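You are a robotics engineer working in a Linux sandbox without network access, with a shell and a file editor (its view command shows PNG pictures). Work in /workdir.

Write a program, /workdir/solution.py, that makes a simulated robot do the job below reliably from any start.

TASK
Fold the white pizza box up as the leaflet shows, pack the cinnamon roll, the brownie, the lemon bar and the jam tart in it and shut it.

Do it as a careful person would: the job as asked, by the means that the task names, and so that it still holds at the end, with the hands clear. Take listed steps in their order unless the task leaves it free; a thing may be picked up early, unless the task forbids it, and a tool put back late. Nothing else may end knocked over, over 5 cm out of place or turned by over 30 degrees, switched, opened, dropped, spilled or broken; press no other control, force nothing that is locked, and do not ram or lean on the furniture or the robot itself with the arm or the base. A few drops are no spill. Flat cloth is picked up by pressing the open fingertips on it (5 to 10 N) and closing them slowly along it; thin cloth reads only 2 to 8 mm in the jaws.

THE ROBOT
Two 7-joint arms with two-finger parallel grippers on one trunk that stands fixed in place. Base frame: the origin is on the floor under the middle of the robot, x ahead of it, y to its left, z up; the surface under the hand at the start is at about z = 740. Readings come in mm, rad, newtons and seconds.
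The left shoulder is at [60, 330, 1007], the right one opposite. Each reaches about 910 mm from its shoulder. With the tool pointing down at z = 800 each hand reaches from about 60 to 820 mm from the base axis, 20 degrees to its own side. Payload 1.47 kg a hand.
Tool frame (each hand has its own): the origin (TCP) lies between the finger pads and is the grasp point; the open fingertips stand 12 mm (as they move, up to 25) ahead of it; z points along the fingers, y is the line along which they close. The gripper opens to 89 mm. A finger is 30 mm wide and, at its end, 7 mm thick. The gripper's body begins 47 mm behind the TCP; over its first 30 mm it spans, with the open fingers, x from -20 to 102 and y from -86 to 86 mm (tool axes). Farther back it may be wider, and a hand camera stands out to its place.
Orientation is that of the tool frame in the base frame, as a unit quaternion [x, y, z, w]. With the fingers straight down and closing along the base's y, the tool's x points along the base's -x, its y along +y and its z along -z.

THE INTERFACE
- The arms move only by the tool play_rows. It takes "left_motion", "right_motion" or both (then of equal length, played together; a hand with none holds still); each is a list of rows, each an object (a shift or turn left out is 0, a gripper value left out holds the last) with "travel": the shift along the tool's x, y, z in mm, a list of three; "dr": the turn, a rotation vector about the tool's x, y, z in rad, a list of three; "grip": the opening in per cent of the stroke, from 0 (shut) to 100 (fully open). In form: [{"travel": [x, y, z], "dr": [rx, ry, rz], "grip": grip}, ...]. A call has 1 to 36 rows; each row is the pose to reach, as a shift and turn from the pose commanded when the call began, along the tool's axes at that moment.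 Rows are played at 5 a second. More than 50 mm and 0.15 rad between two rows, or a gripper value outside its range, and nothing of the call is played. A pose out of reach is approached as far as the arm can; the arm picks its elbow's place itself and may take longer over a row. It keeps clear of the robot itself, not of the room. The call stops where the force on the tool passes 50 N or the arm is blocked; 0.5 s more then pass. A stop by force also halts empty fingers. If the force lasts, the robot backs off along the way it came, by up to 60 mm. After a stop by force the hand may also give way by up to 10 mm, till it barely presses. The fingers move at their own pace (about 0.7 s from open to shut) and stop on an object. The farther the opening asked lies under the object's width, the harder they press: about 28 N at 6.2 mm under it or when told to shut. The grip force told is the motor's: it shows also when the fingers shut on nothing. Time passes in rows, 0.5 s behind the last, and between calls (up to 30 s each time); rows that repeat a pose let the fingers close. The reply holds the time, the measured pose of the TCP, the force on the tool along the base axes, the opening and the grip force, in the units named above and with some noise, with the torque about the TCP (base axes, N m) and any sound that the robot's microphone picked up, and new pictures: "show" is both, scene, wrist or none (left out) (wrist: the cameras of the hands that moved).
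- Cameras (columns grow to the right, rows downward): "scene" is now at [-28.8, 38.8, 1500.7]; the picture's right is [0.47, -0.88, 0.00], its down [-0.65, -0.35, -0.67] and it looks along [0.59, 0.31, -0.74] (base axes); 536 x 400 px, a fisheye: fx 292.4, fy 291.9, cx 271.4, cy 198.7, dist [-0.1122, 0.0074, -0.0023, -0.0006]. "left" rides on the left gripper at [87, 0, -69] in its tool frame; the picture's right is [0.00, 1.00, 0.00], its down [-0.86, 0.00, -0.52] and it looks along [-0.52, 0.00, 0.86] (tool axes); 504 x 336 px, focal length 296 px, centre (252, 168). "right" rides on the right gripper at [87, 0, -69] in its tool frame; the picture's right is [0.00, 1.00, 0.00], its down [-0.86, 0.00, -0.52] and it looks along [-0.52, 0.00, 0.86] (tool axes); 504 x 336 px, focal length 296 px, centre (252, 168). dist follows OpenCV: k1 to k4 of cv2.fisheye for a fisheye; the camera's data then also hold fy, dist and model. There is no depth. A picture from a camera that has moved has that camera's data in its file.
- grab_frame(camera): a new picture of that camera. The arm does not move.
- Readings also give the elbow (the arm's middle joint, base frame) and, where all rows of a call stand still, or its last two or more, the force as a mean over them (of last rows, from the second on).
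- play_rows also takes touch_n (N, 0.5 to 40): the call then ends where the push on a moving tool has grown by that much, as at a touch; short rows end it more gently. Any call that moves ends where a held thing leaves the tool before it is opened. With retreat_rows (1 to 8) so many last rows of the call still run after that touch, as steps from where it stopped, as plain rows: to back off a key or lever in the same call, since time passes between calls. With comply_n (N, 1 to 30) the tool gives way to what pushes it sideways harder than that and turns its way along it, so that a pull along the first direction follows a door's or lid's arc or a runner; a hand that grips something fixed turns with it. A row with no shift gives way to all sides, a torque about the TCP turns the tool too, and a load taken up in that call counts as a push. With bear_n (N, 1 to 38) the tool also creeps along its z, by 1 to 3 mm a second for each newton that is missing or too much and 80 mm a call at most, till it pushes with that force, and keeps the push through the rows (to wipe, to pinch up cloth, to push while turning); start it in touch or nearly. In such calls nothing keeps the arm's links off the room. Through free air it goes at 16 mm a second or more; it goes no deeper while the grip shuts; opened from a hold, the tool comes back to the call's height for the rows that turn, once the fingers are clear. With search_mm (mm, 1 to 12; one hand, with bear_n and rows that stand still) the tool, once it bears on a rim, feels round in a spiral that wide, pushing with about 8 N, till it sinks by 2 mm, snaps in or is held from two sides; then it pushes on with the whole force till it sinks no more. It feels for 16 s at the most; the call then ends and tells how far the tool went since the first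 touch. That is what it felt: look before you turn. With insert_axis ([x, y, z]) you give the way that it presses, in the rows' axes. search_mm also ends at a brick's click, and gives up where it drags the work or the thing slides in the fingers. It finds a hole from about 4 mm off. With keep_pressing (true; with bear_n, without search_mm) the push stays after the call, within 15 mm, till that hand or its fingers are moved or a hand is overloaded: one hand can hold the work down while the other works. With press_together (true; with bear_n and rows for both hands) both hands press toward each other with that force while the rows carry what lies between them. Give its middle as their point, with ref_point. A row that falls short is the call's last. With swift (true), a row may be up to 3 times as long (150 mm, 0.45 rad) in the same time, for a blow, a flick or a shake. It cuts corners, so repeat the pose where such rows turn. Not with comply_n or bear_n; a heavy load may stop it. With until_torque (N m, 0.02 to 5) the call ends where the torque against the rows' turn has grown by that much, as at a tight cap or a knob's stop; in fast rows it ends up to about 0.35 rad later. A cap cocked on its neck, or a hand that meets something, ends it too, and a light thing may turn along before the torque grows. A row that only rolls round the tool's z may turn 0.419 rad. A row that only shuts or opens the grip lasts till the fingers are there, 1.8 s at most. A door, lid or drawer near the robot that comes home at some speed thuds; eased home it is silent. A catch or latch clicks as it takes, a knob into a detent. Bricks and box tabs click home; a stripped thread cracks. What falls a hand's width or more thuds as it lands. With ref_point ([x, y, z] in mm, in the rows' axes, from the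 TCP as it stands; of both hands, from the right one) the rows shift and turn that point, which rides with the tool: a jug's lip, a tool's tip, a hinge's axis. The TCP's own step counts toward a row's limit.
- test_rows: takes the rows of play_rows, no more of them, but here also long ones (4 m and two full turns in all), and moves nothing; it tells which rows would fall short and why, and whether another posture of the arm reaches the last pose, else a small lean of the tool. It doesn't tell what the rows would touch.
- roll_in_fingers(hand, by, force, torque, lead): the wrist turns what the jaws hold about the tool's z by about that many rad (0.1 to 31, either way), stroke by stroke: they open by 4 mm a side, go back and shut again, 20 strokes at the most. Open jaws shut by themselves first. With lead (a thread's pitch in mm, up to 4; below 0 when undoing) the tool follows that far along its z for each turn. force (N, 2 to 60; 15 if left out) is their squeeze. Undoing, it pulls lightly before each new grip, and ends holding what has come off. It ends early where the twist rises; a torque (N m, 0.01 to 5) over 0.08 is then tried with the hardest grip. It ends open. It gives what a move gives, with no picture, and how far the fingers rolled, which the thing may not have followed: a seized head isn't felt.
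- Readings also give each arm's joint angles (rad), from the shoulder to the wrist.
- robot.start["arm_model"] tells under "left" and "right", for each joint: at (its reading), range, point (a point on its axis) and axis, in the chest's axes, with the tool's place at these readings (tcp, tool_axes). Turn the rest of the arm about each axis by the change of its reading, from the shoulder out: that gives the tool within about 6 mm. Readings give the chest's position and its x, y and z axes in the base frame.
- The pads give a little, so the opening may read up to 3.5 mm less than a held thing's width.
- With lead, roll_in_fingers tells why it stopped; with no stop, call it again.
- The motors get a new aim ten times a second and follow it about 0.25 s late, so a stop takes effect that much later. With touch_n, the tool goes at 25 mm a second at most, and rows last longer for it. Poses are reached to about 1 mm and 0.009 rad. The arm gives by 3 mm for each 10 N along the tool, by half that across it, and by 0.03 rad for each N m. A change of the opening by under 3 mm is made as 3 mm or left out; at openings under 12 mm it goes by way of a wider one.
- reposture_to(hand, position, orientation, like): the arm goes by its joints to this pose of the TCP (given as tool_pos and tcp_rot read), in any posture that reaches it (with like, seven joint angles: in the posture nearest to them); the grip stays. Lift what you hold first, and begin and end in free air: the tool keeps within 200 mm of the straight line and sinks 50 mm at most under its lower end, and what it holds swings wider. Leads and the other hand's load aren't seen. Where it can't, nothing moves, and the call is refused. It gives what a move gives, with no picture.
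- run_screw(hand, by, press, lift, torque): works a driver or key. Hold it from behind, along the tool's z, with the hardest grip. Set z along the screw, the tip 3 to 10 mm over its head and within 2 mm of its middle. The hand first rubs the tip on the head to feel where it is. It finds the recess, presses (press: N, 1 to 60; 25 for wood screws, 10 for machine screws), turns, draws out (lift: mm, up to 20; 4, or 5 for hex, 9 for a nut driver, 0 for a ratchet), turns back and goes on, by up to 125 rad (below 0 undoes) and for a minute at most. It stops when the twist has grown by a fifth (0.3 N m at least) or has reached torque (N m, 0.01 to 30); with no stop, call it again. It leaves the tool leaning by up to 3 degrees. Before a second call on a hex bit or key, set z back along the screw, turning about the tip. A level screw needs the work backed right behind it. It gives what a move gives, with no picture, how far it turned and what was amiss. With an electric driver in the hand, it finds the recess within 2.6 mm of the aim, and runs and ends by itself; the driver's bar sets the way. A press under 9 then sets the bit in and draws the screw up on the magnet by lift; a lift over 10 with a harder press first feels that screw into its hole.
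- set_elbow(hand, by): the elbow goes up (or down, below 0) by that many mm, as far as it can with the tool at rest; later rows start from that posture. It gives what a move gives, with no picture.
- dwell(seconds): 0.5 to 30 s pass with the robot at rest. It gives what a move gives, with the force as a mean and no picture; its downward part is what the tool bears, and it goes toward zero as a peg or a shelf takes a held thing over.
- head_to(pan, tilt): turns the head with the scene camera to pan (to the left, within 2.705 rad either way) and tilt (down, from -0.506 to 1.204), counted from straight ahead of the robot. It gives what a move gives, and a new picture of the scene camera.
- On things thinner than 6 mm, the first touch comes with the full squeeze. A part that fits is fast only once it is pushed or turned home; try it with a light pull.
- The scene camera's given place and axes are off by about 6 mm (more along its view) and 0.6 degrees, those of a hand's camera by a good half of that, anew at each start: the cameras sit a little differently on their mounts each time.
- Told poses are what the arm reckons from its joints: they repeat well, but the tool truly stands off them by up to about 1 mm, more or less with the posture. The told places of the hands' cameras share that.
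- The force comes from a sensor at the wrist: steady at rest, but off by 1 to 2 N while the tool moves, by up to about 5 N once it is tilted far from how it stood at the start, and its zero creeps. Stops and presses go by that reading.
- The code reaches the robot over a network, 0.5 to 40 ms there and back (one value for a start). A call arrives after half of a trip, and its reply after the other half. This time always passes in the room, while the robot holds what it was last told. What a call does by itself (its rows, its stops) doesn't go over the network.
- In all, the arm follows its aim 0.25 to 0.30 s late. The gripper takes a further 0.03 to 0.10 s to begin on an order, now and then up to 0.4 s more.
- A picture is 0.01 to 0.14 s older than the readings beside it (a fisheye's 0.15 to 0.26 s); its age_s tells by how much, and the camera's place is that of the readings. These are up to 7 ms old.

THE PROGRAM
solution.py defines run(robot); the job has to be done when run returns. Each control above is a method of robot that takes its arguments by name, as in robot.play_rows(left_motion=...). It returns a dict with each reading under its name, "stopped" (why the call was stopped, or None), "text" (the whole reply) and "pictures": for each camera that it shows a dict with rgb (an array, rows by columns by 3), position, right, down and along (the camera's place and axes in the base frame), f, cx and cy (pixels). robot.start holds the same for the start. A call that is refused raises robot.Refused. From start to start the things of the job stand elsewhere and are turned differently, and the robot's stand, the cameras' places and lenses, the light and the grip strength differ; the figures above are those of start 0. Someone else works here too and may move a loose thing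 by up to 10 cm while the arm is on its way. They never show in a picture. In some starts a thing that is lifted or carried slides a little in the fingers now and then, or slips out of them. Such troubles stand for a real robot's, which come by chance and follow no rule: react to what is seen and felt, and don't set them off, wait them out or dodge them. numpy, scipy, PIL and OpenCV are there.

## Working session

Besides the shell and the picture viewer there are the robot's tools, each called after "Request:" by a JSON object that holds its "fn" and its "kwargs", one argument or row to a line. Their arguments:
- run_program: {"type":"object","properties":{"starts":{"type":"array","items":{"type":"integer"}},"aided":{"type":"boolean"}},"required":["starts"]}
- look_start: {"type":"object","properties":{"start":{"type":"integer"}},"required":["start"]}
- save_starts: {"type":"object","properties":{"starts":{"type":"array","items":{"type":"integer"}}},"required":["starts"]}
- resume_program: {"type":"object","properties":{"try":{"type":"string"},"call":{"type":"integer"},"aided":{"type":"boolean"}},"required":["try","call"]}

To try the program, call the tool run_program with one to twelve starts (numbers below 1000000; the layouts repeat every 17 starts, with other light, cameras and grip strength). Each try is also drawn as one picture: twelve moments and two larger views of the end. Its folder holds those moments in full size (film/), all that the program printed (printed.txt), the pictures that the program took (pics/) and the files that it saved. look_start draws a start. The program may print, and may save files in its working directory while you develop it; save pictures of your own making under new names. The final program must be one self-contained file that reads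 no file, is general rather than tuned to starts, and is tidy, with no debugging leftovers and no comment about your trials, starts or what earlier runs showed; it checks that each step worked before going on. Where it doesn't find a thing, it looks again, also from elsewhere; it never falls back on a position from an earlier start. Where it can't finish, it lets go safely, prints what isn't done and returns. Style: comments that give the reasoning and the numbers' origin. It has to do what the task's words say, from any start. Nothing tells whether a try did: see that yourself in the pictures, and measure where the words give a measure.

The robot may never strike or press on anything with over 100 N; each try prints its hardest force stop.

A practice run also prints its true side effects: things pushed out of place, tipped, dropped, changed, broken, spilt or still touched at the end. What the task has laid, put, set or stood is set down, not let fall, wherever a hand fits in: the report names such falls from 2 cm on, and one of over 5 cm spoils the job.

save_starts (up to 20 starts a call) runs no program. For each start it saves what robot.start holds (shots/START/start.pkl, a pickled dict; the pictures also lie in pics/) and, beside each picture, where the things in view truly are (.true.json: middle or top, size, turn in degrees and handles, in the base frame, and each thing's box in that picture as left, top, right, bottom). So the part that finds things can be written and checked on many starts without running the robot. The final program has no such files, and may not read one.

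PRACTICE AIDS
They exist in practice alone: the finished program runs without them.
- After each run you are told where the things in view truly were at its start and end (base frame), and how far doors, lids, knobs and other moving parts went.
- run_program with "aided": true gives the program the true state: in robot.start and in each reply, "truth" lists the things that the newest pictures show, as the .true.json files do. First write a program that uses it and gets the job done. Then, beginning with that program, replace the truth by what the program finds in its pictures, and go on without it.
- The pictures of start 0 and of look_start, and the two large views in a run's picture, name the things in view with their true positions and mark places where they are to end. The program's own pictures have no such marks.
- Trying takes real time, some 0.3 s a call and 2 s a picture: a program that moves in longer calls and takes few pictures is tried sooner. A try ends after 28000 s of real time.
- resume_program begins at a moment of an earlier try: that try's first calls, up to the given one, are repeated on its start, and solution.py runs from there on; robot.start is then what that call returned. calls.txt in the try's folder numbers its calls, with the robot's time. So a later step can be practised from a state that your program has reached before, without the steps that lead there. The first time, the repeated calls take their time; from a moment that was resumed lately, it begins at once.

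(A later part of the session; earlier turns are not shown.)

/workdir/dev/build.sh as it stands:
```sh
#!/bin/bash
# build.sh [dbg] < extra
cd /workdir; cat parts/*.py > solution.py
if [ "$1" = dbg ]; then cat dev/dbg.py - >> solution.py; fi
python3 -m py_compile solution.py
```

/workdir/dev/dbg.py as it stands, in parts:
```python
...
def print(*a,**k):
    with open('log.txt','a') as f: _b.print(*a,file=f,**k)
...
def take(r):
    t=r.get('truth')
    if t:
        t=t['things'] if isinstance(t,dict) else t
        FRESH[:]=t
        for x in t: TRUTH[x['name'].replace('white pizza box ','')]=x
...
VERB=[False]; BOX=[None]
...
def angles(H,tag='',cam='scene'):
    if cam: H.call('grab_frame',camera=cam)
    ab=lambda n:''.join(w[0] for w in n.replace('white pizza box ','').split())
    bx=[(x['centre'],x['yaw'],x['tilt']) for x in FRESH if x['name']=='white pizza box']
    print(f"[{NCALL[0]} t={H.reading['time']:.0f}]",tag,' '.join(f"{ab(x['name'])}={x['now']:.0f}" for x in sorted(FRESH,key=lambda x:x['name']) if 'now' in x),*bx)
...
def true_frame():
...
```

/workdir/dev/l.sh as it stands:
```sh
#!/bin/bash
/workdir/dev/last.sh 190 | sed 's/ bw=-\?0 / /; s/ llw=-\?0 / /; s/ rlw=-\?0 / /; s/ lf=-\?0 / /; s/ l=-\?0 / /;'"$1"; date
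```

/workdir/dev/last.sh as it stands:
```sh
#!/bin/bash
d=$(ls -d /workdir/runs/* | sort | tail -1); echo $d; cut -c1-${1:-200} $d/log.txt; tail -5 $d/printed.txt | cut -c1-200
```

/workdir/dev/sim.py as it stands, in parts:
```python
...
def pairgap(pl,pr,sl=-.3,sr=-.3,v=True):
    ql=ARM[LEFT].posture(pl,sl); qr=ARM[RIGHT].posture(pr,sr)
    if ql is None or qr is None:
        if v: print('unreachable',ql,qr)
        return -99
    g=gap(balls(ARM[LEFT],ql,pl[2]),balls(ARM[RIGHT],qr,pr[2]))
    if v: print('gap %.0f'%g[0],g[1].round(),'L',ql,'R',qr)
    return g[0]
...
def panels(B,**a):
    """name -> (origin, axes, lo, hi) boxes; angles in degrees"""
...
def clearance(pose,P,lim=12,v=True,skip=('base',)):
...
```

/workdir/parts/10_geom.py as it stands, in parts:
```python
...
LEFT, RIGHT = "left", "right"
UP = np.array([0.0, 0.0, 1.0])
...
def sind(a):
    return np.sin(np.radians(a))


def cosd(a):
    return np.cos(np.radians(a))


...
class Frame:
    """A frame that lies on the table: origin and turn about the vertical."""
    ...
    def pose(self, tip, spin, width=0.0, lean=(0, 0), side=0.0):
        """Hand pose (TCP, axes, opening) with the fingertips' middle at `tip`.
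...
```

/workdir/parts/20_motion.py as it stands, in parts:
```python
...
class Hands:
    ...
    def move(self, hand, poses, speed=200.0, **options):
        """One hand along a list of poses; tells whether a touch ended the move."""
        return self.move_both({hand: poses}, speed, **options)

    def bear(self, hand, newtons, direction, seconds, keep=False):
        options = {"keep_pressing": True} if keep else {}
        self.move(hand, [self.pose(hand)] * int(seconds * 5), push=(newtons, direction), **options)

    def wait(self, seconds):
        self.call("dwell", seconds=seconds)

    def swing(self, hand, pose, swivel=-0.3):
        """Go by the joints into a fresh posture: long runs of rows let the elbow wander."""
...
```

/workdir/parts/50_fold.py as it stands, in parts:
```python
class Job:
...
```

Request:
{"fn": "resume_program", "kwargs": {
  "try": "runs/027_start2",
  "call": 122,
  "aided": true
}}

```text
start 2: the program ran to its end; ended at 293 s after 52 calls; force stops 0; side effects: none; picture: runs/028_start2/film.png
truly, at the start (base frame, mm): white pizza box middle [435.0, 121.0, 741.0], turned 8.0 degrees; cinnamon roll middle [687.0, -223.0, 758.0], turned -152.0 degrees; white pizza box inside top [434.0, 122.0, 743.0], turned 8.0 degrees; brownie middle [582.0, -182.0, 755.0], turned -147.0 degrees; lemon bar middle [646.0, -148.0, 755.0], turned -156.0 degrees; jam tart middle [623.0, -257.0, 754.0], turned -152.0 degrees; white pizza box front wall middle [450.0, 12.0, 741.0], turned to -0.0 degrees (shut 90.0, open 0.0); white pizza box right side middle [539.0, 135.0, 741.0], turned to 0.0 degrees (shut 90.0, open 0.0); white pizza box wall top middle [453.0, -15.0, 741.0], turned to -0.0 degrees (shut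 90.0, open 0.0); white pizza box right front ear middle [554.0, 24.0, 741.0], turned to -0.0 degrees (shut 90.0, open 0.0); white pizza box left side middle [330.0, 106.0, 741.0], turned to 0.0 degrees (shut 90.0, open 0.0); white pizza box inner wall middle [457.0, -41.0, 741.0], turned to 0.0 degrees (shut 90.0, open 0.0); white pizza box left front ear middle [346.0, -5.0, 741.0], turned to -0.0 degrees (shut 90.0, open 0.0); white pizza box back wall middle [420.0, 230.0, 741.0], turned to -0.0 degrees (shut 90.0, open 0.0); white pizza box right back ear middle [524.0, 244.0, 741.0], turned to 0.0 degrees (shut 90.0, open 0.0); white pizza box left back ear middle [316.0, 215.0, 741.0], turned to 0.0 degrees (shut 90.0, open 0.0)
truly, at the end (base frame, mm): white pizza box middle [438.0, 138.0, 742.0], turned 3.0 degrees; white pizza box inside top [438.0, 139.0, 743.0], turned 3.0 degrees; brownie middle [582.0, -182.0, 755.0], turned -147.0 degrees; white pizza box lid flap middle [422.0, 430.0, 760.0], turned to 103.0 degrees (shut 90.0, open 0.0); white pizza box lid middle [426.0, 353.0, 741.0], turned to 0.0 degrees (shut 90.0, open 0.0); white pizza box back wall middle [432.0, 248.0, 742.0], turned to -0.0 degrees (shut 90.0, open 0.0); white pizza box right lid wing middle [501.0, 360.0, 760.0], turned to 95.0 degrees (shut 90.0, open 0.0); white pizza box left lid wing middle [351.0, 351.0, 760.0], turned to 96.3 degrees (shut 90.0, open 0.0); white pizza box right back ear middle [489.0, 229.0, 765.0], turned to 79.5 degrees (shut 90.0, open 0.0); white pizza box left back ear middle [378.0, 222.0, 765.0], turned to 81.2 degrees (shut 90.0, open 0.0); white pizza box right side middle [520.0, 142.0, 765.0], turned to 89.0 degrees (shut 90.0, open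 0.0); white pizza box left side middle [357.0, 133.0, 765.0], turned to 89.0 degrees (shut 90.0, open 0.0); white pizza box inner wall middle [443.0, 58.0, 766.0], turned to 93.9 degrees (shut 90.0, open 0.0); leaflet middle [720.0, 259.0, 873.0], turned -77.0 degrees
truly, parts that move: white pizza box front wall turns from 90 (shut) to 0 (open) degrees: -0 at the start, -0 to 90.6 on the way, 89.4 at the end; white pizza box right side turns from 90 (shut) to 0 (open) degrees: 0 at the start, 0 to 89 on the way, 89 at the end; white pizza box wall top turns from 90 (shut) to 0 (open) degrees: -0 at the start, -0 to 85.2 on the way, 85.2 at the end; white pizza box right front ear turns from 90 (shut) to 0 (open) degrees: -0 at the start, -0 to 90.6 on the way, 89.6 at the end; white pizza box left side turns from 90 (shut) to 0 (open) degrees: 0 at the start, 0 to 89 on the way, 89 at the end; white pizza box inner wall turns from 90 (shut) to 0 (open) degrees: 0 at the start, 0 to 110.2 on the way, 93.9 at the end; white pizza box left front ear turns from 90 (shut) to 0 (open) degrees: -0 at the start, -0 to -0 on the way, -0 at the end; white pizza box back wall turns from 90 (shut) to 0 (open) degrees: -0 at the start, -0.1 to 0.2 on the way, -0 at the end
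```

```bash
cd /workdir; dev/l.sh; cut -c1-190 $(ls -d runs/* | tail -1)/calls.log
```

```text
/workdir/runs/028_start2
[2 t=196]  fw=89 iw=94 lbe=81 ls=89 rbe=80 rfe=90 rs=89 wt=85 ([437.0, 135.0, 741.0], 3.0, 0)
     6 run:376 t=204 gap 10 l tip [ 39.1 214.6   7.7] F [ 6.5 -0.3 23.8] w 0.0 g 22 q [ 0.   0.4 -0.3  2.1  0.5  1.1 -0.3] r tip [-126.8  170.3  119.9] F [ 0.1 -0.5  0.1] w 0.0 g 21 q [ 1.4 
[11 t=212] set iw=94 lbe=81 llw=6 ls=89 rbe=80 rs=89 wt=85 ([437.0, 135.0, 742.0], 3.0, 0)
[13 t=223] held fw=89 iw=94 lbe=81 llw=163 ls=89 rbe=80 rfe=90 rs=89 wt=85 ([437.0, 135.0, 742.0], 3.0, 0)
[15 t=227]  fw=89 iw=94 lbe=81 llw=96 ls=89 rbe=80 rfe=90 rs=89 wt=85 ([436.0, 135.0, 742.0], 3.0, 0)
[19 t=236]  lbe=81 llw=96 ls=89 rbe=80 rs=89 ([437.0, 137.0, 742.0], 3.0, 0)
[24 t=245] set lbe=81 llw=96 ls=89 rbe=80 rlw=11 rs=89 ([438.0, 137.0, 742.0], 3.0, 0)
[26 t=256] held iw=94 lbe=81 llw=96 ls=89 rbe=80 rs=89 wt=85 ([438.0, 137.0, 742.0], 3.0, 0)
[28 t=260]  fw=89 iw=94 lbe=81 llw=96 ls=89 rbe=80 rfe=90 rs=89 wt=85 ([437.0, 136.0, 742.0], 3.0, 0)
[31 t=267]  fw=89 iw=94 lbe=81 llw=96 ls=89 rbe=80 rlw=95 rs=89 wt=85 ([439.0, 139.0, 742.0], 3.0, 0)
[36 t=275] set fw=89 iw=94 lbe=81 llw=96 ls=89 lf=11 rbe=80 rlw=95 rs=89 wt=85 ([439.0, 139.0, 742.0], 3.0, 0)
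     38 fold_flap:253 t=289 gap 14 l tip [  1.7 258.3   9.4] F [-1.2  2.9  7.3] w 23.2 g 0 r tip [ -0.  185.7   5.2] F [-3.  -7.2 23.8] w 0.0 g 23 
[38 t=289] held fw=89 iw=94 lbe=81 llw=96 ls=89 lf=172 rbe=80 rlw=95 rs=89 wt=85 ([439.0, 139.0, 742.0], 3.0, 0)
[40 t=293]  fw=89 iw=94 lbe=81 llw=96 ls=89 lf=103 rbe=80 rfe=90 rlw=95 rs=89 wt=85 ([438.0, 138.0, 742.0], 3.0, 0)
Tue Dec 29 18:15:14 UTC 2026
1 run:372 t=195 gap 63 l tip [ 0.1 54.1  2.8] F [ 0.2  1.7 24.1] w 0.0 g 20 r tip [  0.7 -82.1 120.1] F [-0.1 -0.2 -0.3] w 0.0 g 21 
2 let_go:226 t=196 gap 53 l tip [-1.1 57.  90.7] F [ 0.   0.4 -0.2] w 0.0 g 20 
3 run:374 t=198 gap 219 l tip [ 40.4 215.2  90.7] F [ 0.1  0.3 -0.3] w 0.0 g 20 q [ 0.1  0.3 -0.3  2.   0.4  1.3 -0.2] 
4 hold:218 t=199 gap 190 l tip [ 39.1 214.3   9.2] F [-1.   0.1  3.7] w 0.0 g 20 
5 hold:221 t=201 gap 194 l tip [ 39.1 214.6   7.7] F [ 5.4 -0.2 26.3] w 0.0 g 22 
6 run:376 t=204 gap 10 l tip [ 39.1 214.6   7.7] F [ 6.5 -0.3 23.8] w 0.0 g 22 q [ 0.   0.4 -0.3  2.1  0.5  1.1 -0.3] r tip [-126.8  170.3  119.9] F [ 0.1 -0.5  0.1] w 0.0 g 21 q [ 1.4  0.8 
7 lift_edge:234 t=206 gap 54 l tip [ 39.1 214.6   7.7] F [ 6.6  0.  23.5] w 0.0 g 22 r tip [-104.5  200.     4.5] F [-0.7 -1.   2.7] w 36.8 g 0 
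8 lift_edge:235 t=208 gap 57 l tip [ 39.1 214.6   7.7] F [ 6.6 -0.2 23.8] w 0.0 g 21 r tip [-100.8  199.8    4.4] F [-1.4  0.2  2.9] w 36.8 g 0 
9 lift_edge:237 t=209 gap 62 l tip [ 39.  214.6   7.7] F [ 5.8  0.1 25.7] w 0.0 g 22 r tip [-96.3 199.7   4.3] F [-9.9 -4.8  4.8] w 38.4 g 5 
10 lift_edge:239 t=211 gap 53 l tip [ 39.2 214.6   7.7] F [ 6.2  0.1 25.2] w 0.0 g 22 r tip [-91.8 199.7  20.5] F [-13.   -4.5   0.7] w 38.9 g 7 
11 lift_edge:241 t=212 gap 44 l tip [ 39.2 214.7   7.7] F [ 5.7 -0.  26.2] w 0.0 g 22 r tip [-105.6  199.6   23.9] F [-0.3 -0.5 -0.2] w 36.4 g 0 
12 fold_flap:252 t=216 gap 44 l tip [ 39.6 214.9   7.7] F [ 6.6 -0.1 25.1] w 0.0 g 22 r tip [-37.8 201.4  20.4] F [-1.7  1.3  3.8] w 24.4 g 1 
13 fold_flap:253 t=223 gap 44 l tip [ 39.5 214.9   7.7] F [ 6.1  0.2 25.9] w 0.0 g 22 r tip [-37.7 201.4  20.1] F [-1.9  0.9  3.7] w 24.4 g 0 
14 fold_flap:255 t=225 gap 36 l tip [ 39.4 214.9   7.7] F [ 5.7  0.3 26.5] w 0.0 g 22 r tip [-89.6 180.3  91.1] F [-0.1 -0.5 -0.3] w 35.5 g 0 
15 let_go:226 t=227 gap 63 l tip [ 42.6 213.4  94. ] F [ 0.4  0.3 -0.2] w 0.0 g 20 
16 run:380 t=230 gap 69 l tip [126.7 284.9 120.6] F [0.1 0.2 0. ] w 0.0 g 20 q [ 0.1  0.3 -0.3  1.9  0.1  1.1  1.4] 
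17 run:381 t=233 gap 89 r tip [-13.8 195.6  99.4] F [-0.3 -0.4  0.1] w 35.5 g 0 q [ 1.5  0.9 -0.7  1.4  1.   0.7  0.4] 
18 hold:218 t=234 gap 121 r tip [-15.7 195.2  10. ] F [-0.1  0.2  0.5] w 0.0 g 23 
19 hold:221 t=236 gap 121 r tip [-14.5 196.2   6.8] F [-8.6 -6.5 25.6] w 0.0 g 22 
20 lift_edge:234 t=239 gap 33 l tip [106.4 225.3   3.1] F [ 0.1  0.2 -0.2] w 35.5 g 0 r tip [-15.7 194.6   6.8] F [-8.2 -6.3 25.2] w 0.0 g 23 
21 lift_edge:235 t=240 gap 27 l tip [101.5 225.2   2.5] F [ 2.  -0.1  2.3] w 36.0 g 1 r tip [-15.7 194.6   6.8] F [-8.5 -6.4 25.5] w 0.0 g 23 
22 lift_edge:237 t=242 gap 23 l tip [ 96.2 224.9   2.2] F [9.2 0.1 1.5] w 37.2 g 4 r tip [-15.7 194.7   6.8] F [-8.3 -6.4 25.4] w 0.0 g 22 
23 lift_edge:239 t=244 gap 24 l tip [ 89.4 225.4  23.5] F [10.4  0.8  0.4] w 37.6 g 5 r tip [-15.8 194.8   6.8] F [-9.1 -6.8 26. ] w 0.0 g 22 
24 lift_edge:241 t=245 gap 37 l tip [107.6 224.8  19.8] F [ 0.1 -0.  -0.6] w 35.5 g 0 r tip [-15.8 194.8   6.8] F [-8.6 -6.1 25.6] w 0.0 g 22 
25 fold_flap:252 t=249 gap 31 l tip [ 39.9 225.6  18.8] F [1.3 0.  4.5] w 23.2 g 0 r tip [-15.7 194.9   6.8] F [-8.2 -5.8 25.4] w 0.0 g 23 
26 fold_flap:253 t=256 gap 30 l tip [ 39.7 225.6  18.4] F [1.4 0.1 3.7] w 23.2 g 0 r tip [-15.6 194.9   6.8] F [-7.9 -5.7 25.2] w 0.0 g 22 
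27 fold_flap:255 t=258 gap 70 l tip [ 88.1 244.9  90.5] F [ 0.1 -0.  -0.3] w 35.5 g 0 r tip [-15.5 195.    6.8] F [-7.7 -5.1 24.8] w 0.0 g 23 
28 let_go:226 t=260 gap 46 r tip [-17.4 194.8  84.9] F [-0.2 -0.4 -0.2] w 0.0 g 23 
29 run:386 t=263 gap 82 l tip [  0.7 347.3 119.3] F [ 0.1 -0.  -0.1] w 35.5 g 0 q [-0.1 -0.1 -0.3  2.4  0.1  0.9 -0.4] 
30 hold:218 t=265 gap 117 r tip [ -0.9 185.6   9.5] F [ 0.1 -0.2 -0.1] w 0.0 g 23 
31 hold:221 t=267 gap 117 r tip [  1.  188.5   5.2] F [-3.1 -8.  24.2] w 0.0 g 23 
32 lift_edge:234 t=269 gap 64 l tip [ -0.5 325.5   3.7] F [ 0.   0.3 -0.1] w 35.5 g 0 r tip [ -0.2 185.6   5.2] F [-3.7 -8.  24.2] w 0.0 g 23 
33 lift_edge:235 t=271 gap 59 l tip [  0.2 320.6   2.6] F [-0.   1.2  1.5] w 36.0 g 1 r tip [ -0.2 185.6   5.2] F [-3.3 -7.9 24.2] w 0.0 g 23 
34 lift_edge:237 t=272 gap 53 l tip [  0.4 316.2   2.3] F [-1.2  9.2  3.4] w 37.2 g 5 r tip [ -0.2 185.6   5.2] F [-3.5 -7.9 24.3] w 0.0 g 22 
35 lift_edge:239 t=274 gap 49 l tip [  0.3 309.2  23.6] F [-1.  11.5  2.5] w 37.6 g 6 r tip [ -0.1 185.6   5.2] F [-3.1 -7.9 23.9] w 0.0 g 23 
36 lift_edge:241 t=275 gap 69 l tip [ -0.8 328.1  21.6] F [ 0.2 -0.1 -0.3] w 35.5 g 0 r tip [ -0.1 185.6   5.2] F [-3.2 -7.7 24. ] w 0.0 g 22 
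37 fold_flap:252 t=279 gap 15 l tip [  1.6 258.5   9.3] F [-1.3  3.   7.3] w 22.8 g 0 r tip [ -0.  185.7   5.2] F [-2.7 -7.1 23.6] w 0.0 g 22 
38 fold_flap:253 t=289 gap 14 l tip [  1.7 258.3   9.4] F [-1.2  2.9  7.3] w 23.2 g 0 r tip [ -0.  185.7   5.2] F [-3.  -7.2 23.8] w 0.0 g 23 
39 fold_flap:255 t=291 gap 74 l tip [  0.2 309.3  90.7] F [ 0.2 -0.  -0.3] w 36.4 g 0 r tip [ -0.  185.8   5.2] F [-3.4 -7.9 24.3] w 0.0 g 23 
40 let_go:226 t=293 gap 48 r tip [ -0.5 184.4  84.5] F [ 0.2 -0.3  0.1] w 0.0 g 23 
```

```bash
cd /workdir; tail -2 runs/028_start2/calls.txt
dev/build.sh dbg <<'E'
def lid_point(a,b,s,n):
    return (86.6+46.7*cosd(a)+s*cosd(a+b)-n*sind(a+b), 1.3+46.7*sind(a)+s*sind(a+b)+n*cosd(a+b))
def run(robot):
    take(robot.start); J=Job(robot); H=J.hands; VERB[0]=True
    def loc(cam='scene'):
        angles(H,cam=cam); J.box=BOX[0]=true_frame() or J.box; return J.box
    B=J.box=BOX[0]=Frame(438,138,740,3); H.asked[RIGHT]=0
    H.move(RIGHT,[B.pose((0,100,110),-180,0,(0,-10)),B.pose((0,-83.2,100),-180,30),B.pose((0,-83.2,14),-180,30)])
    H.move(RIGHT,[H.pose(RIGHT,width=0)]*4)
    wing=lambda a,w,n=16,b=0: B.pose((75,*lid_point(a,b,95,n)),90,w,(0,35-a-b))
    H.swing(LEFT,wing(0,26,90))
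    H.move(LEFT,[wing(0,26)],100)
    H.move(LEFT,[H.pose(LEFT,width=0)]*4); angles(H,'gripped')
    H.move(LEFT,[wing(a,0) for a in range(10,81,10)],100); H.wait(4); angles(H,'raised')
    H.move(LEFT,[wing(a,0) for a in (70,60,50)],100); angles(H,'back')
    H.move(LEFT,[H.pose(LEFT,width=26)]*2)
    H.move(LEFT,[wing(48,26,70),H.pose(LEFT,(0,0,120))]); angles(H,'free')
    def blade(a,b,lean,n=-1.3,s=138):
        v,z=lid_point(a,b,s,n); return B.pose((0,v+15*cosd(lean),z-15*sind(lean)),270,0,(0,lean))
    H.swing(LEFT,B.pose((0,330,260),270,0,(0,35)))
    H.move(LEFT,[blade(35,0,45,-10,200),blade(35,0,45,-10)])
    H.move(LEFT,[blade(45,0,42),blade(55,3,36),blade(65,6,30),blade(75,10,24),blade(85,15,18),blade(90,25,12)],80); angles(H,'115')
    H.wait(3)
    H.move(LEFT,[blade(84,18,14)],80); angles(H,'102')
    H.move(RIGHT,[H.pose(RIGHT,width=30)]*2)
    H.move(RIGHT,[B.pose((0,-83.2,65),-180,30),B.pose((0,-130,70),-180,0,(0,-25)),B.pose((0,-105,25),-180,0,(0,-35)),B.pose((0,-94,20),-180,0,(0,-35))],120); angles(H,'stop')
    H.move(LEFT,[blade(90,25,12),blade(90,40,12),blade(90,55,12)],60); angles(H,'55')
    for b in (65,75,83,90,94):
        H.move(LEFT,[blade(90,b,12)],40); angles(H,f'{b}')
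    H.bear(LEFT,12,-UP,2); H.wait(8); angles(H,'pressed')
    H.move(LEFT,[H.pose(LEFT,(0,0,25))],20); angles(H,'25up')
    H.move(LEFT,[H.pose(LEFT,(0,80,130))],60); angles(H,'off')
    H.move(RIGHT,[H.pose(RIGHT,(0,-40,80))],60); H.wait(5); angles(H,'off')
E
```

```text
173 293.1 s play_rows
174 293.1 s grab_frame
```

Request:
{"fn": "resume_program", "kwargs": {
  "try": "runs/028_start2",
  "call": 174,
  "aided": true
}}

```text
start 2: the program crashed; ended at 344 s after 35 calls; force stops 1, the hardest at 62 N; side effects: bakebox lid is still touched; bakebox front is still touched; picture: runs/029_start2/film.png
truly, at the start (base frame, mm): white pizza box middle [435.0, 121.0, 741.0], turned 8.0 degrees; cinnamon roll middle [687.0, -223.0, 758.0], turned -152.0 degrees; white pizza box inside top [434.0, 122.0, 743.0], turned 8.0 degrees; brownie middle [582.0, -182.0, 755.0], turned -147.0 degrees; lemon bar middle [646.0, -148.0, 755.0], turned -156.0 degrees; jam tart middle [623.0, -257.0, 754.0], turned -152.0 degrees; white pizza box front wall middle [450.0, 12.0, 741.0], turned to -0.0 degrees (shut 90.0, open 0.0); white pizza box right side middle [539.0, 135.0, 741.0], turned to 0.0 degrees (shut 90.0, open 0.0); white pizza box wall top middle [453.0, -15.0, 741.0], turned to -0.0 degrees (shut 90.0, open 0.0); white pizza box right front ear middle [554.0, 24.0, 741.0], turned to -0.0 degrees (shut 90.0, open 0.0); white pizza box left side middle [330.0, 106.0, 741.0], turned to 0.0 degrees (shut 90.0, open 0.0); white pizza box inner wall middle [457.0, -41.0, 741.0], turned to 0.0 degrees (shut 90.0, open 0.0); white pizza box left front ear middle [346.0, -5.0, 741.0], turned to -0.0 degrees (shut 90.0, open 0.0); white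 pizza box back wall middle [420.0, 230.0, 741.0], turned to -0.0 degrees (shut 90.0, open 0.0); white pizza box right back ear middle [524.0, 244.0, 741.0], turned to 0.0 degrees (shut 90.0, open 0.0); white pizza box left back ear middle [316.0, 215.0, 741.0], turned to 0.0 degrees (shut 90.0, open 0.0)
truly, at the end (base frame, mm): white pizza box middle [444.0, 137.0, 741.0], turned 2.0 degrees; white pizza box inside top [444.0, 139.0, 743.0], turned 2.0 degrees; white pizza box front wall middle [448.0, 51.0, 765.0], turned to 89.6 degrees (shut 90.0, open 0.0); white pizza box wall top middle [447.0, 54.0, 789.0], turned to 75.0 degrees (shut 90.0, open 0.0); white pizza box inner wall middle [447.0, 58.0, 767.0], turned to 103.8 degrees (shut 90.0, open 0.0); white pizza box lid flap middle [445.0, 101.0, 790.0], turned to 102.9 degrees (shut 90.0, open 0.0); white pizza box lid middle [442.0, 180.0, 790.0], turned to 127.0 degrees (shut 90.0, open 0.0); white pizza box right lid wing middle [507.0, 177.0, 778.0], turned to 133.0 degrees (shut 90.0, open 0.0); white pizza box left side middle [362.0, 134.0, 765.0], turned to 88.0 degrees (shut 90.0, open 0.0); white pizza box right side middle [526.0, 141.0, 765.0], turned to 88.0 degrees (shut 90.0, open 0.0); white pizza box left back ear middle [363.0, 191.0, 765.0], turned to 172.0 degrees (shut 90.0, open 0.0); white pizza box right back ear middle [520.0, 197.0, 765.0], turned to 172.0 degrees (shut 90.0, open 0.0); white pizza box back wall middle [440.0, 242.0, 757.0], turned to 39.8 degrees (shut 90.0, open 0.0); leaflet middle [720.0, 259.0, 873.0], turned -77.0 degrees
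truly, parts that move: white pizza box front wall turns from 90 (shut) to 0 (open) degrees: -0 at the start, -0 to 90.5 on the way, 89.6 at the end; white pizza box right side turns from 90 (shut) to 0 (open) degrees: 0 at the start, 0 to 89 on the way, 88 at the end; white pizza box wall top turns from 90 (shut) to 0 (open) degrees: -0 at the start, -0 to 85.4 on the way, 75 at the end; white pizza box right front ear turns from 90 (shut) to 0 (open) degrees: -0 at the start, -0 to 90.1 on the way, 90.1 at the end; white pizza box left side turns from 90 (shut) to 0 (open) degrees: 0 at the start, 0 to 89 on the way, 88 at the end; white pizza box inner wall turns from 90 (shut) to 0 (open) degrees: 0 at the start, 0 to 103.8 on the way, 103.8 at the end; white pizza box left front ear turns from 90 (shut) to 0 (open) degrees: -0 at the start, -0 to -0 on the way, -0 at the end; white pizza box back wall turns from 90 (shut) to 0 (open) degrees: -0 at the start, -0.1 to 57.6 on the way, 39.8 at the end
Traceback (most recent call last):
  File "solution.py", line 395, in run
    H.move(LEFT,[blade(90,b,12)],40); angles(H,f'{b}')
    ~~~~~~^^^^^^^^^^^^^^^^^^^^^^^^^^
  File "solution.py", line 190, in move
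    return self.move_both({hand: poses}, speed, **options)
           ~~~~~~~~~~~~~~^^^^^^^^^^^^^^^^^^^^^^^^^^^^^^^^^
  File "solution.py", line 184, in move_both
    raise Trouble(stopped)
<run_path>.Trouble: stopped in row 2 (left hand): the force on the tool passed its limit at 62 N (the readings are from after the stop); the commanded pose is now the measured one
```

```bash
cd /workdir; dev/l.sh 's/ lbe=81//; s/ rbe=80//; s/ ls=89//; s/ rs=89//; s/ wt=85//; s/ iw=94//; s/ fw=89//; s/ rfe=90//'
```

```text
/workdir/runs/029_start2
     1 run:374 t=296 gap 240 r tip [ -0.2 -83.8  13. ] F [-0.3 -0.2  0.4] w 30.0 g 0 
     2 run:375 t=298 gap 240 r tip [ -0.2 -83.7  12.9] F [-0.3 -0.4  0.2] w 9.6 g 28 
     3 run:377 t=301 gap 235 l tip [ 75.6 228.3  91.5] F [ 0.   0.4 -0.1] w 36.4 g 0 q [-0.1  0.2 -0.3  2.2  0.7  1.1 -2.4] 
     4 run:378 t=303 gap 234 l tip [ 74.1 229.   18. ] F [0.2 0.5 0.1] w 25.6 g 0 
     5 run:379 t=305 gap 234 l tip [ 74.6 229.2  18.2] F [1.2 0.6 0. ] w 3.1 g 25 
[5 t=305] gripped fw=90 iw=95 llw=96 lf=103 rbe=79 rlw=90 ([438.0, 136.0, 742.0], 3.0, 0)
   !! 6 run:380 left hand out of reach, approached as far as the arm can: row 16 (row 16: the arm would meet the other arm; short by 14.0 mm and 0.087 rad)
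     6 run:380 t=308 gap -9 l tip [ 74.9 109.4 141.9] F [ 2.1  2.7 -0.8] w 2.9 g 25 r tip [ -0.3 -84.4  13.3] F [-1.6 -2.5  1.2] w 9.6 g 28 
     7 run:380 t=313 gap -9 l tip [ 74.9 109.1 141.8] F [ 2.   2.1 -0.9] w 2.9 g 24 r tip [ -0.3 -84.5  13.3] F [-1.6 -2.7  0.9] w 9.6 g 28 
[7 t=313] raised bw=58 fw=90 iw=96 lbe=87 llw=96 l=22 lf=103 rbe=87 rlw=91 ([438.0, 136.0, 743.0], 4.0, 1)
     8 run:381 t=315 gap 97 l tip [ 75.  175.1 112.3] F [ 0.9 -0.1  0.1] w 3.1 g 25 
[8 t=315] back bw=33 fw=90 iw=96 lbe=84 llw=96 l=18 lf=103 rbe=84 rlw=91 ([438.0, 137.0, 742.0], 3.0, 0)
     9 run:382 t=316 gap 98 l tip [ 75.1 175.2 111.8] F [ 0.4 -0.2 -0.3] w 25.9 g 0 
     10 run:383 t=318 gap 106 l tip [ 74.9 175.2 232.2] F [ 0.3 -0.1 -0.3] w 25.9 g 0 
[10 t=318] free bw=22 fw=90 iw=96 llw=96 l=11 lf=103 rlw=91 ([438.0, 137.0, 742.0], 3.0, 0)
     11 run:386 t=321 gap 258 l tip [  0.1 330.4 259.4] F [-0.1  0.1  0. ] w 25.9 g 0 q [-0.1 -0.  -0.5  2.   0.5  1.6  0.9] 
     12 run:387 t=323 gap 251 l tip [  1.8 263.6  92.4] F [ 0.2 13.1  8.6] w 0.0 g 22 r tip [  1.3 -89.7  12.6] F [-0.6 -8.8  1.6] w 9.6 g 28 
     13 run:388 t=327 gap 45 l tip [  0.5  43.1 173.5] F [-0.3  1.1  6.1] w 0.0 g 21 r tip [ -0.1 -85.   12.7] F [ 0.1 -3.3  0. ] w 9.2 g 28 
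[13 t=327] 115 bw=34 fw=90 iw=96 lbe=130 llw=98 l=84 lf=103 rbe=135 ([440.0, 135.0, 742.0], 3.0, 0)
     14 run:389 t=330 gap 43 l tip [ -0.3  42.6 171.6] F [0.  0.4 4.4] w 0.0 g 22 
     15 run:390 t=332 gap 82 l tip [ -0.9  77.9 178.8] F [0.5 0.1 1.1] w 0.0 g 22 
[15 t=332] 102 bw=24 fw=90 iw=96 lbe=82 llw=96 l=82 lf=103 rbe=81 ([439.0, 137.0, 742.0], 3.0, 0)
     16 run:391 t=333 gap 82 r tip [ -0.3 -83.3  13.3] F [-0.1 -0.2 -0.1] w 30.4 g 0 
     17 run:392 t=336 gap 174 r tip [  0.2 -94.3  20.2] F [-0.3 -1.4  0.3] w 0.0 g 23 
[17 t=336] stop bw=24 iw=95 llw=96 l=82 lf=103 rbe=81 wt=84 ([439.0, 137.0, 741.0], 3.0, 0)
     18 run:393 t=338 gap 71 l tip [  0.2 -10.8 123.9] F [0.  0.5 0.6] w 0.0 g 22 
[18 t=338] 55 bw=31 iw=95 lbe=162 llw=107 l=113 lf=103 rbe=162 wt=84 ([440.0, 138.0, 741.0], 3.0, 0)
     19 run:395 t=340 gap 53 l tip [ -0.3 -23.2 104.9] F [ 0.2 -0.2  1. ] w 0.0 g 22 
[19 t=340] 65 bw=33 iw=95 lbe=167 llw=107 l=120 lf=103 rbe=168 wt=84 ([440.0, 138.0, 741.0], 3.0, 0)
     20 run:395 t=341 gap 42 l tip [  0.8 -32.3  83.9] F [-1.4 -0.6  4.1] w 0.0 g 22 
[20 t=341] 75 bw=34 iw=95 lbe=172 llw=107 l=127 lf=103 rbe=172 wt=84 ([440.0, 137.0, 741.0], 3.0, 0)
     21 run:395 t=342 gap 39 l tip [  1.1 -36.7  74.6] F [-9.1  2.3 24.8] w 0.0 g 22 
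[21 t=342] 83 bw=37 iw=97 lbe=172 ls=88 l=128 rbe=172 rs=88 wt=82 ([440.0, 137.0, 741.0], 3.0, 0)
     22 run:395 t=343 gap 38 l tip [  4.2 -40.   70.3] F [-13.8   3.7  45.2] w 0.0 g 22 
[22 t=343] 90 bw=39 fw=90 iw=100 lbe=172 ls=88 l=128 rbe=172 rs=88 wt=78 ([443.0, 137.0, 741.0], 2.0, 0)
     23 run:395 t=344 gap 38 l tip [  5.  -39.7  70.6] F [-1.7  2.1  5.7] w 0.0 g 22 STOP
    return self.move_both({hand: poses}, speed, **options)
           ~~~~~~~~~~~~~~^^^^^^^^^^^^^^^^^^^^^^^^^^^^^^^^^
  File "solution.py", line 184, in move_both
    raise Trouble(stopped)
<run_path>.Trouble: stopped in row 2 (left hand): the force on the tool passed its limit at 62 N (the readings are from after the stop); the commanded pose is now the measured one
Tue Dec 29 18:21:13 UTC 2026
```

```bash
cd /workdir; P=runs/029_start2/pics; python3 - <<'E'
from PIL import Image
import glob
fs=sorted(glob.glob('/workdir/runs/029_start2/pics/*scene.png'))
ims=[Image.open(f).crop((190,50,390,240)).resize((400,380),Image.LANCZOS) for f in fs]
W=Image.new('RGB',(1600,380*((len(ims)+3)//4)))
for k,i in enumerate(ims): W.paste(i,(400*(k%4),380*(k//4)))
W.save('/workdir/dev/a.png')
E
```

```text
(no output)
```

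View /workdir/dev/a.png

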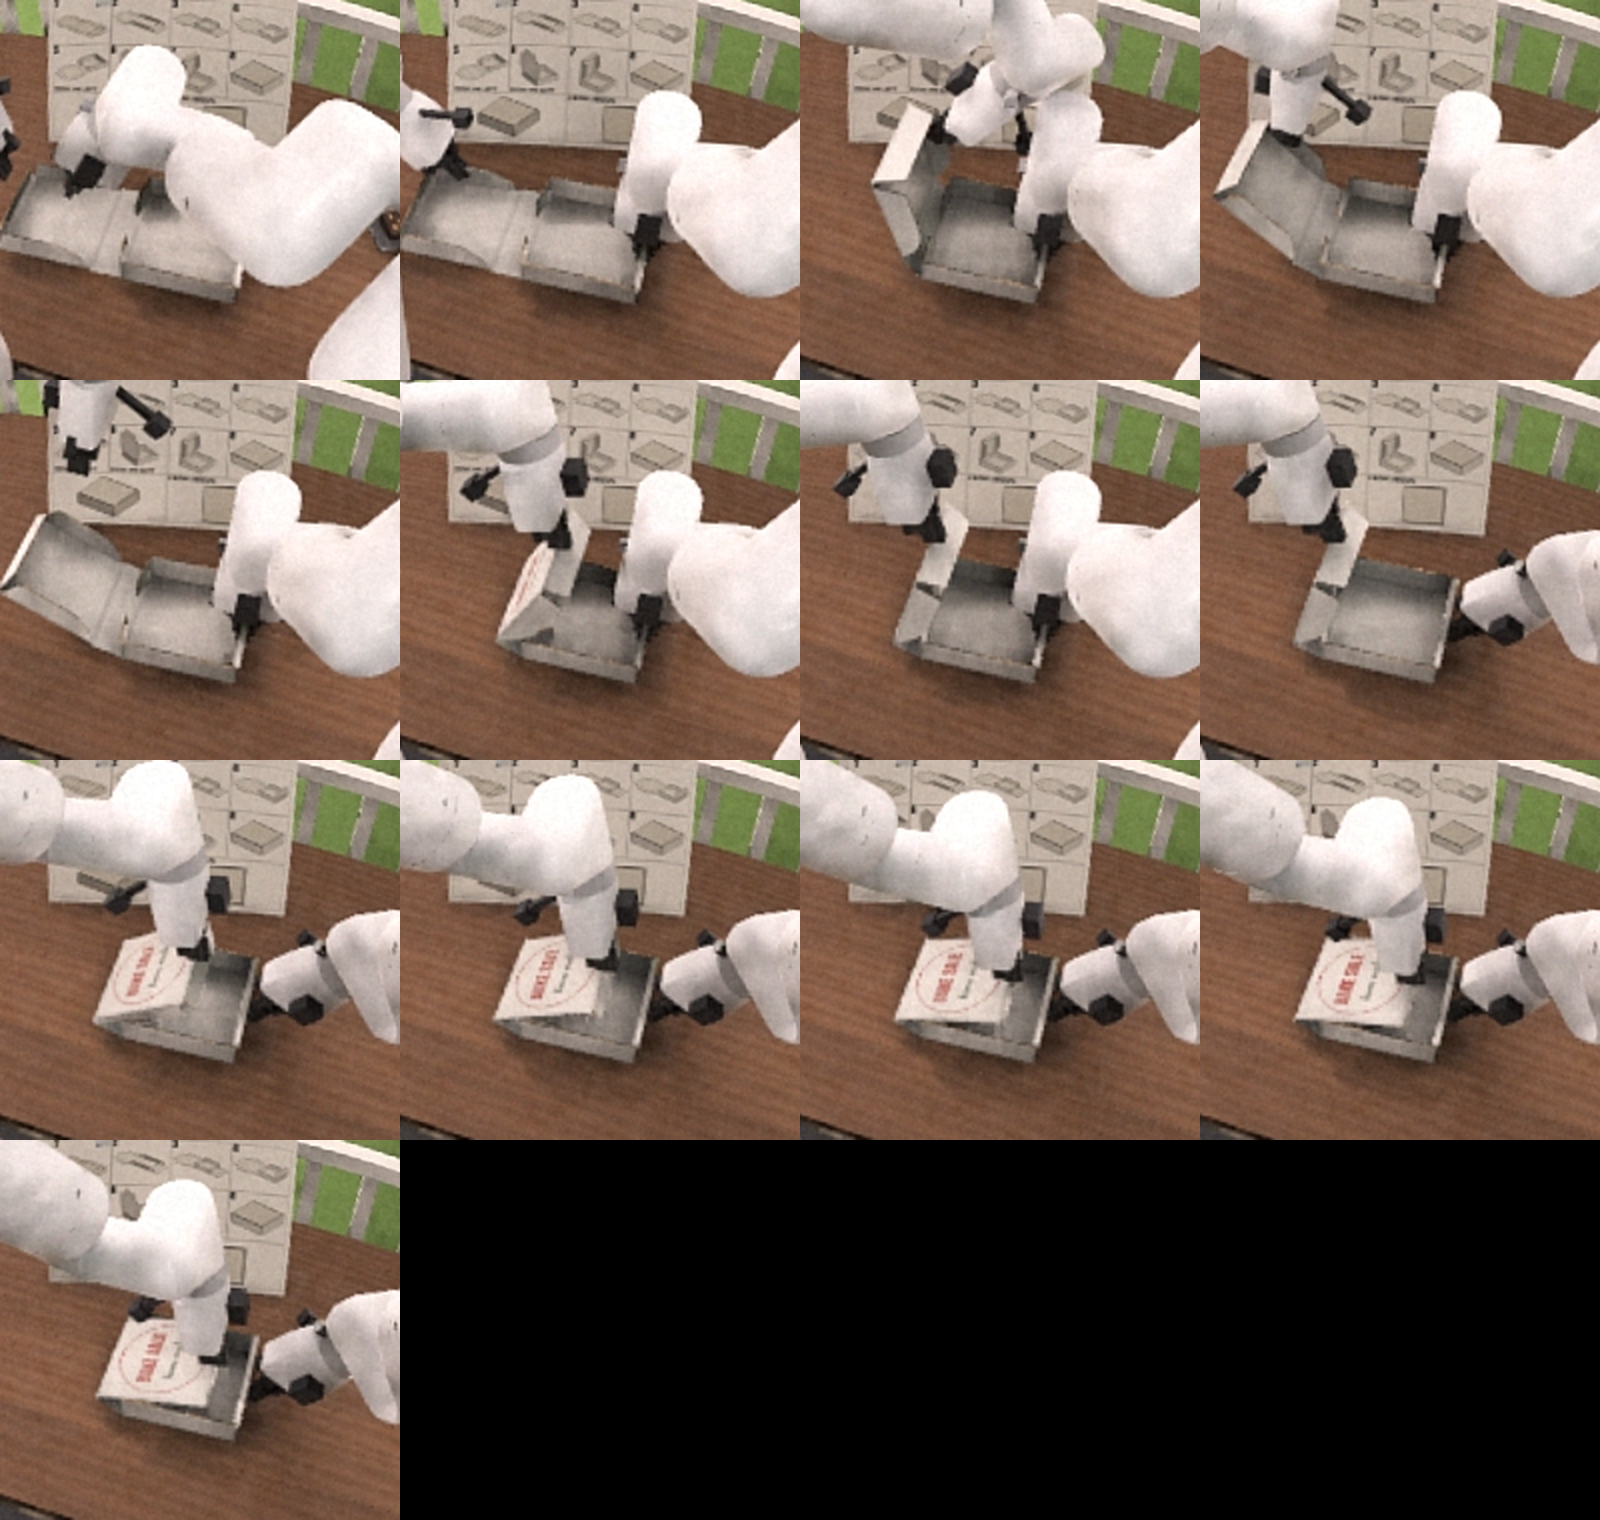

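```bash
cd /workdir; cat > dev/t2.py <<'E'
def lid_point(a,b,s,n):
    return (86.6+46.7*cosd(a)+s*cosd(a+b)-n*sind(a+b), 1.3+46.7*sind(a)+s*sind(a+b)+n*cosd(a+b))
E
python3 - <<'E'
exec(open('/workdir/dev/sim.py').read()); exec(open('/workdir/dev/t2.py').read())
for B in (Frame(438,138,740,3),Frame(420,220,740,10)):
  wing=lambda a,w,n=16,b=0: B.pose((75,*lid_point(a,b,95,n)),90,w,(0,45-a-b))
  R=B.pose((-81.4,-45,22),-270,3,(0,-15))
  for a in (0,45,90):
    pairgap(wing(a,3),R); clearance(wing(a,26),panels(B,ls=90,rs=90,lfe=90,rfe=90,lbe=85,rbe=85,fw=90,wt=90,iw=90,bw=a,lf=103,llw=95,rlw=95))
  def blade(a,b,lean,n=-1.3,s=138):
        v,z=lid_point(a,b,s,n); return B.pose((0,v+15*cosd(lean),z-15*sind(lean)),270,0,(0,lean))
  for a,b,lean,s in ((50,0,45,130),(70,0,45,110),(90,0,35,60),(90,10,25,40),(90,30,15,45),(90,60,10,55),(90,90,10,70)):
    p=blade(a,b,lean,s=s); print(a,b,end=' '); pairgap(p,R); P=panels(B,ls=90,rs=90,lfe=90,rfe=90,lbe=85,rbe=85,fw=90,wt=90,iw=90,bw=a,l=b,lf=103,llw=95,rlw=95); clearance(p,P); clearance(R,P)
E
```

```text
gap 253 [ 107.  338. 1092.] L [-0.2  0.5 -0.3  2.1  0.9  1.2 -2.6] R [ 1.2  0.4 -0.3  2.2  0.6  0.4  1.9]
    f+/l=4 f+/rlw=10 f-/rlw=11 k+/lf=11 f-/l=12
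gap 167 [508. 230. 959.] L [ 0.3  0.  -0.3  2.3  0.   0.8 -1.5] R [ 1.2  0.4 -0.3  2.2  0.6  0.4  1.9]
    f+/l=4 f+/rlw=10 f-/rlw=11 k+/lf=11 f-/l=12
gap 9 [ 440.   37. 1096.] L [ 0.8  0.4 -0.3  1.8 -0.5  1.4 -0.8] R [ 1.2  0.4 -0.3  2.2  0.6  0.4  1.9]
    f+/l=4 f+/rlw=10 f-/rlw=11 k+/lf=11 f-/l=12
50 0 gap 231 [422. 358. 874.] L [-0.2  0.  -0.3  2.4  0.7  1.3  0.7] R [ 1.2  0.4 -0.3  2.2  0.6  0.4  1.9]
    f+/l=0 f-/l=0 f+/lf=4 f-/lf=4 k+/lf=9 k-/lf=9 k-/l=9 k+/l=9
    f-/ls=0 f+/ls=0 f-/iw=10 k-/ls=11 k+/ls=11 f-/wt=11 f+/iw=12 f+/wt=12
70 0 gap 174 [426. 298. 886.] L [-0.  -0.1 -0.3  2.4  0.8  1.2  0.8] R [ 1.2  0.4 -0.3  2.2  0.6  0.4  1.9]
    f+/l=0 f-/l=0
    f-/ls=0 f+/ls=0 f-/iw=10 k-/ls=11 k+/ls=11 f-/wt=11 f+/iw=12 f+/wt=12
90 0 gap 129 [428. 245. 849.] L [ 0.2 -0.1 -0.3  2.5  0.8  0.9  1. ] R [ 1.2  0.4 -0.3  2.2  0.6  0.4  1.9]
    f+/l=0 f-/l=0
    f-/ls=0 f+/ls=0 f-/iw=10 k-/ls=11 k+/ls=11 f-/wt=11 f+/iw=12 f+/wt=12
90 10 gap 127 [429. 237. 832.] L [ 0.4 -0.1 -0.3  2.6  0.6  0.7  1.2] R [ 1.2  0.4 -0.3  2.2  0.6  0.4  1.9]
    f+/l=0 f-/l=0
    f-/ls=0 f+/ls=0 f-/iw=10 k-/ls=11 k+/ls=11 f-/wt=11 f+/iw=12 f+/wt=12
90 30 gap 101 [434. 209. 945.] L [ 0.5 -0.1 -0.3  2.6  0.4  0.7  1.5] R [ 1.2  0.4 -0.3  2.2  0.6  0.4  1.9]
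    f+/l=0 f-/l=0
    f-/ls=0 f+/ls=0 body/lf=2 body/llw=2 f-/iw=10 k-/ls=11 k+/ls=11 f-/wt=11 f+/iw=12 f+/wt=12
90 60 gap 69 [412. 208. 912.] L [ 0.6 -0.1 -0.3  2.5  0.3  0.6  1.7] R [ 1.2  0.4 -0.3  2.2  0.6  0.4  1.9]
    f+/l=0 f-/l=0
    body/l=0 body/lf=0 body/llw=0 k-/llw=0 f-/ls=0 f+/ls=0 k-/lf=3 f-/llw=10 f-/iw=10 k-/ls=11 k+/ls=11 f-/wt=11 f+/iw=12 f+/wt=12
90 90 gap 46 [413. 185. 885.] L [ 0.6  0.  -0.3  2.5  0.3  0.5  1.7] R [ 1.2  0.4 -0.3  2.2  0.6  0.4  1.9]
    f+/l=0 f-/l=0
    f-/l=0 f-/llw=0 f-/ls=0 f+/ls=0 f+/llw=5 f+/l=6 f-/lf=8 k-/l=9 f-/iw=10 k-/ls=11 k+/ls=11 f-/wt=11 f+/iw=12 k-/llw=12 k-/lf=12 f+/wt=12
gap 208 [  85.  341. 1059.] L [-0.4  0.5 -0.3  2.1  0.9  1.2 -2.7] R [ 1.3  0.5 -0.3  2.   0.6  0.5  1.9]
    f+/l=4 f+/rlw=10 f-/rlw=11 k+/lf=11 f-/l=12
gap 167 [478. 320. 959.] L [ 0.1 -0.1 -0.3  2.4 -0.   0.8 -1.6] R [ 1.3  0.5 -0.3  2.   0.6  0.5  1.9]
    f+/l=4 f+/rlw=10 f-/rlw=11 k+/lf=11 f-/l=12
gap 12 [ 435.  123. 1098.] L [ 0.7  0.3 -0.3  2.  -0.6  1.4 -0.7] R [ 1.3  0.5 -0.3  2.   0.6  0.5  1.9]
    f+/l=4 f+/rlw=10 f-/rlw=11 k+/lf=11 f-/l=12
50 0 gap 214 [  60.  330. 1027.] L [-0.4  0.  -0.3  2.4  0.7  1.3  0.6] R [ 1.3  0.5 -0.3  2.   0.6  0.5  1.9]
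    f+/l=0 f-/l=0 f+/lf=4 f-/lf=4 k-/lf=9 k+/lf=9 k+/l=9 k-/l=9
    f-/ls=0 f+/ls=0 f-/iw=10 k+/ls=11 k-/ls=11 f-/wt=11 f+/iw=12 f+/wt=12
70 0 gap 174 [388. 377. 886.] L [-0.3 -0.1 -0.3  2.5  0.7  1.2  0.7] R [ 1.3  0.5 -0.3  2.   0.6  0.5  1.9]
    f+/l=0 f-/l=0
    f-/ls=0 f+/ls=0 f-/iw=10 k+/ls=11 k-/ls=11 f-/wt=11 f+/iw=12 f+/wt=12
90 0 gap 129 [397. 325. 849.] L [-0.  -0.2 -0.3  2.6  0.7  0.9  0.9] R [ 1.3  0.5 -0.3  2.   0.6  0.5  1.9]
    f+/l=0 f-/l=0
    f-/ls=0 f+/ls=0 f-/iw=10 k+/ls=11 k-/ls=11 f-/wt=11 f+/iw=12 f+/wt=12
90 10 gap 127 [399. 317. 832.] L [ 0.1 -0.2 -0.3  2.7  0.6  0.7  1.1] R [ 1.3  0.5 -0.3  2.   0.6  0.5  1.9]
    f-/l=0 f+/l=0
    f-/ls=0 f+/ls=0 f-/iw=10 k+/ls=11 k-/ls=11 f-/wt=11 f+/iw=12 f+/wt=12
90 30 gap 101 [408. 290. 945.] L [ 0.3 -0.2 -0.3  2.7  0.3  0.7  1.5] R [ 1.3  0.5 -0.3  2.   0.6  0.5  1.9]
    f+/l=0 f-/l=0
    f-/ls=0 f+/ls=0 body/lf=2 body/llw=2 f-/iw=10 k+/ls=11 k-/ls=11 f-/wt=11 f+/iw=12 f+/wt=12
90 60 gap 69 [386. 287. 912.] L [ 0.4 -0.2 -0.3  2.7  0.2  0.6  1.7] R [ 1.3  0.5 -0.3  2.   0.6  0.5  1.9]
    f+/l=0 f-/l=0
    body/l=0 body/lf=0 body/llw=0 k-/llw=0 f-/ls=0 f+/ls=0 k-/lf=3 f-/llw=10 f-/iw=10 k+/ls=11 k-/ls=11 f-/wt=11 f+/iw=12 f+/wt=12
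90 90 gap 46 [390. 264. 885.] L [ 0.5 -0.1 -0.3  2.7  0.3  0.5  1.7] R [ 1.3  0.5 -0.3  2.   0.6  0.5  1.9]
    f+/l=0 f-/l=0
    f-/l=0 f-/llw=0 f-/ls=0 f+/ls=0 f+/llw=5 f+/l=6 f-/lf=8 k-/l=9 f-/iw=10 k+/ls=11 k-/ls=11 f-/wt=11 f+/iw=12 k-/llw=12 k-/lf=12 f+/wt=12
```

```bash
cd /workdir; (cat dev/t2.py; cat <<'E'
def run(robot):
    take(robot.start); J=Job(robot); H=J.hands; VERB[0]=True
    def loc(cam='scene'):
        angles(H,cam=cam); J.box=BOX[0]=true_frame() or J.box; return J.box
    B=J.box=BOX[0]=Frame(438,138,740,3); H.asked[RIGHT]=0
    R=lambda z,w: B.pose((-81.4,-42,z),-270,w,(0,-20))
    H.move(RIGHT,[B.pose((0,100,110),-180,24,(0,-10))]); H.swing(RIGHT,R(100,24)); H.move(RIGHT,[R(24,24)])
    H.move(RIGHT,[H.pose(RIGHT,width=0)]*4)
    wing=lambda a,w,n=19,b=0: B.pose((75.5,*lid_point(a,b,80,n)),90,w,(0,48-a-b))
    H.swing(LEFT,wing(0,26,90))
    H.move(LEFT,[wing(0,26)],100)
    H.move(LEFT,[H.pose(LEFT,width=0)]*4); angles(H,'gripped')
    H.move(LEFT,[wing(a,0) for a in range(10,89,11)],100); H.wait(7); angles(H,'raised')
    H.move(LEFT,[wing(a,0) for a in (75,65,55)],100); angles(H,'back')
    H.move(LEFT,[H.pose(LEFT,width=26)]*2)
    H.move(LEFT,[wing(55,26,70),H.pose(LEFT,(0,0,120))]); angles(H,'free')
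    def blade(a,b,lean,n=-1.3,s=138):
        v,z=lid_point(a,b,s,n); return B.pose((0,v+15*cosd(lean),z-15*sind(lean)),270,0,(0,lean))
    H.swing(LEFT,B.pose((0,330,260),270,0,(0,35)))
    H.move(LEFT,[blade(42,0,48,-15,200),blade(42,0,48,-10,135)])
    H.move(LEFT,[blade(55,0,48,s=125),blade(70,0,48,s=100),blade(82,0,42,s=60),blade(90,0,38,s=25)],60); angles(H,'90')
    H.move(LEFT,[blade(91,10,30,s=30),blade(91,25,20,s=38)],40); angles(H,'115')
    H.move(RIGHT,[H.pose(RIGHT,width=24)]*2)
    H.move(RIGHT,[R(75,24),B.pose((-60,-140,90),-270,0,(0,-25))],120)
    H.move(RIGHT,[B.pose((0,-130,70),-180,0,(0,-25)),B.pose((0,-105,25),-180,0,(0,-35)),B.pose((0,-94,20),-180,0,(0,-35))],120); angles(H,'stop')
    H.move(LEFT,[blade(91,40,12,s=45),blade(91,55,10,s=52)],40); angles(H,'55')
    for b in (65,75,83,89):
        H.move(LEFT,[blade(91,b,8,s=b)],30); angles(H,f'{b}')
    H.move(LEFT,[blade(91,89,8,s=135)],30); angles(H,'slid')
    H.bear(LEFT,12,-UP,2); H.wait(8); angles(H,'pressed')
    H.move(LEFT,[H.pose(LEFT,(0,0,25))],20); angles(H,'25up')
    H.move(LEFT,[H.pose(LEFT,(0,80,130))],60); angles(H,'off')
    H.move(RIGHT,[H.pose(RIGHT,(0,-40,80))],60); H.wait(5); angles(H,'off')
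E
) | dev/build.sh dbg
```

```text
(no output)
```

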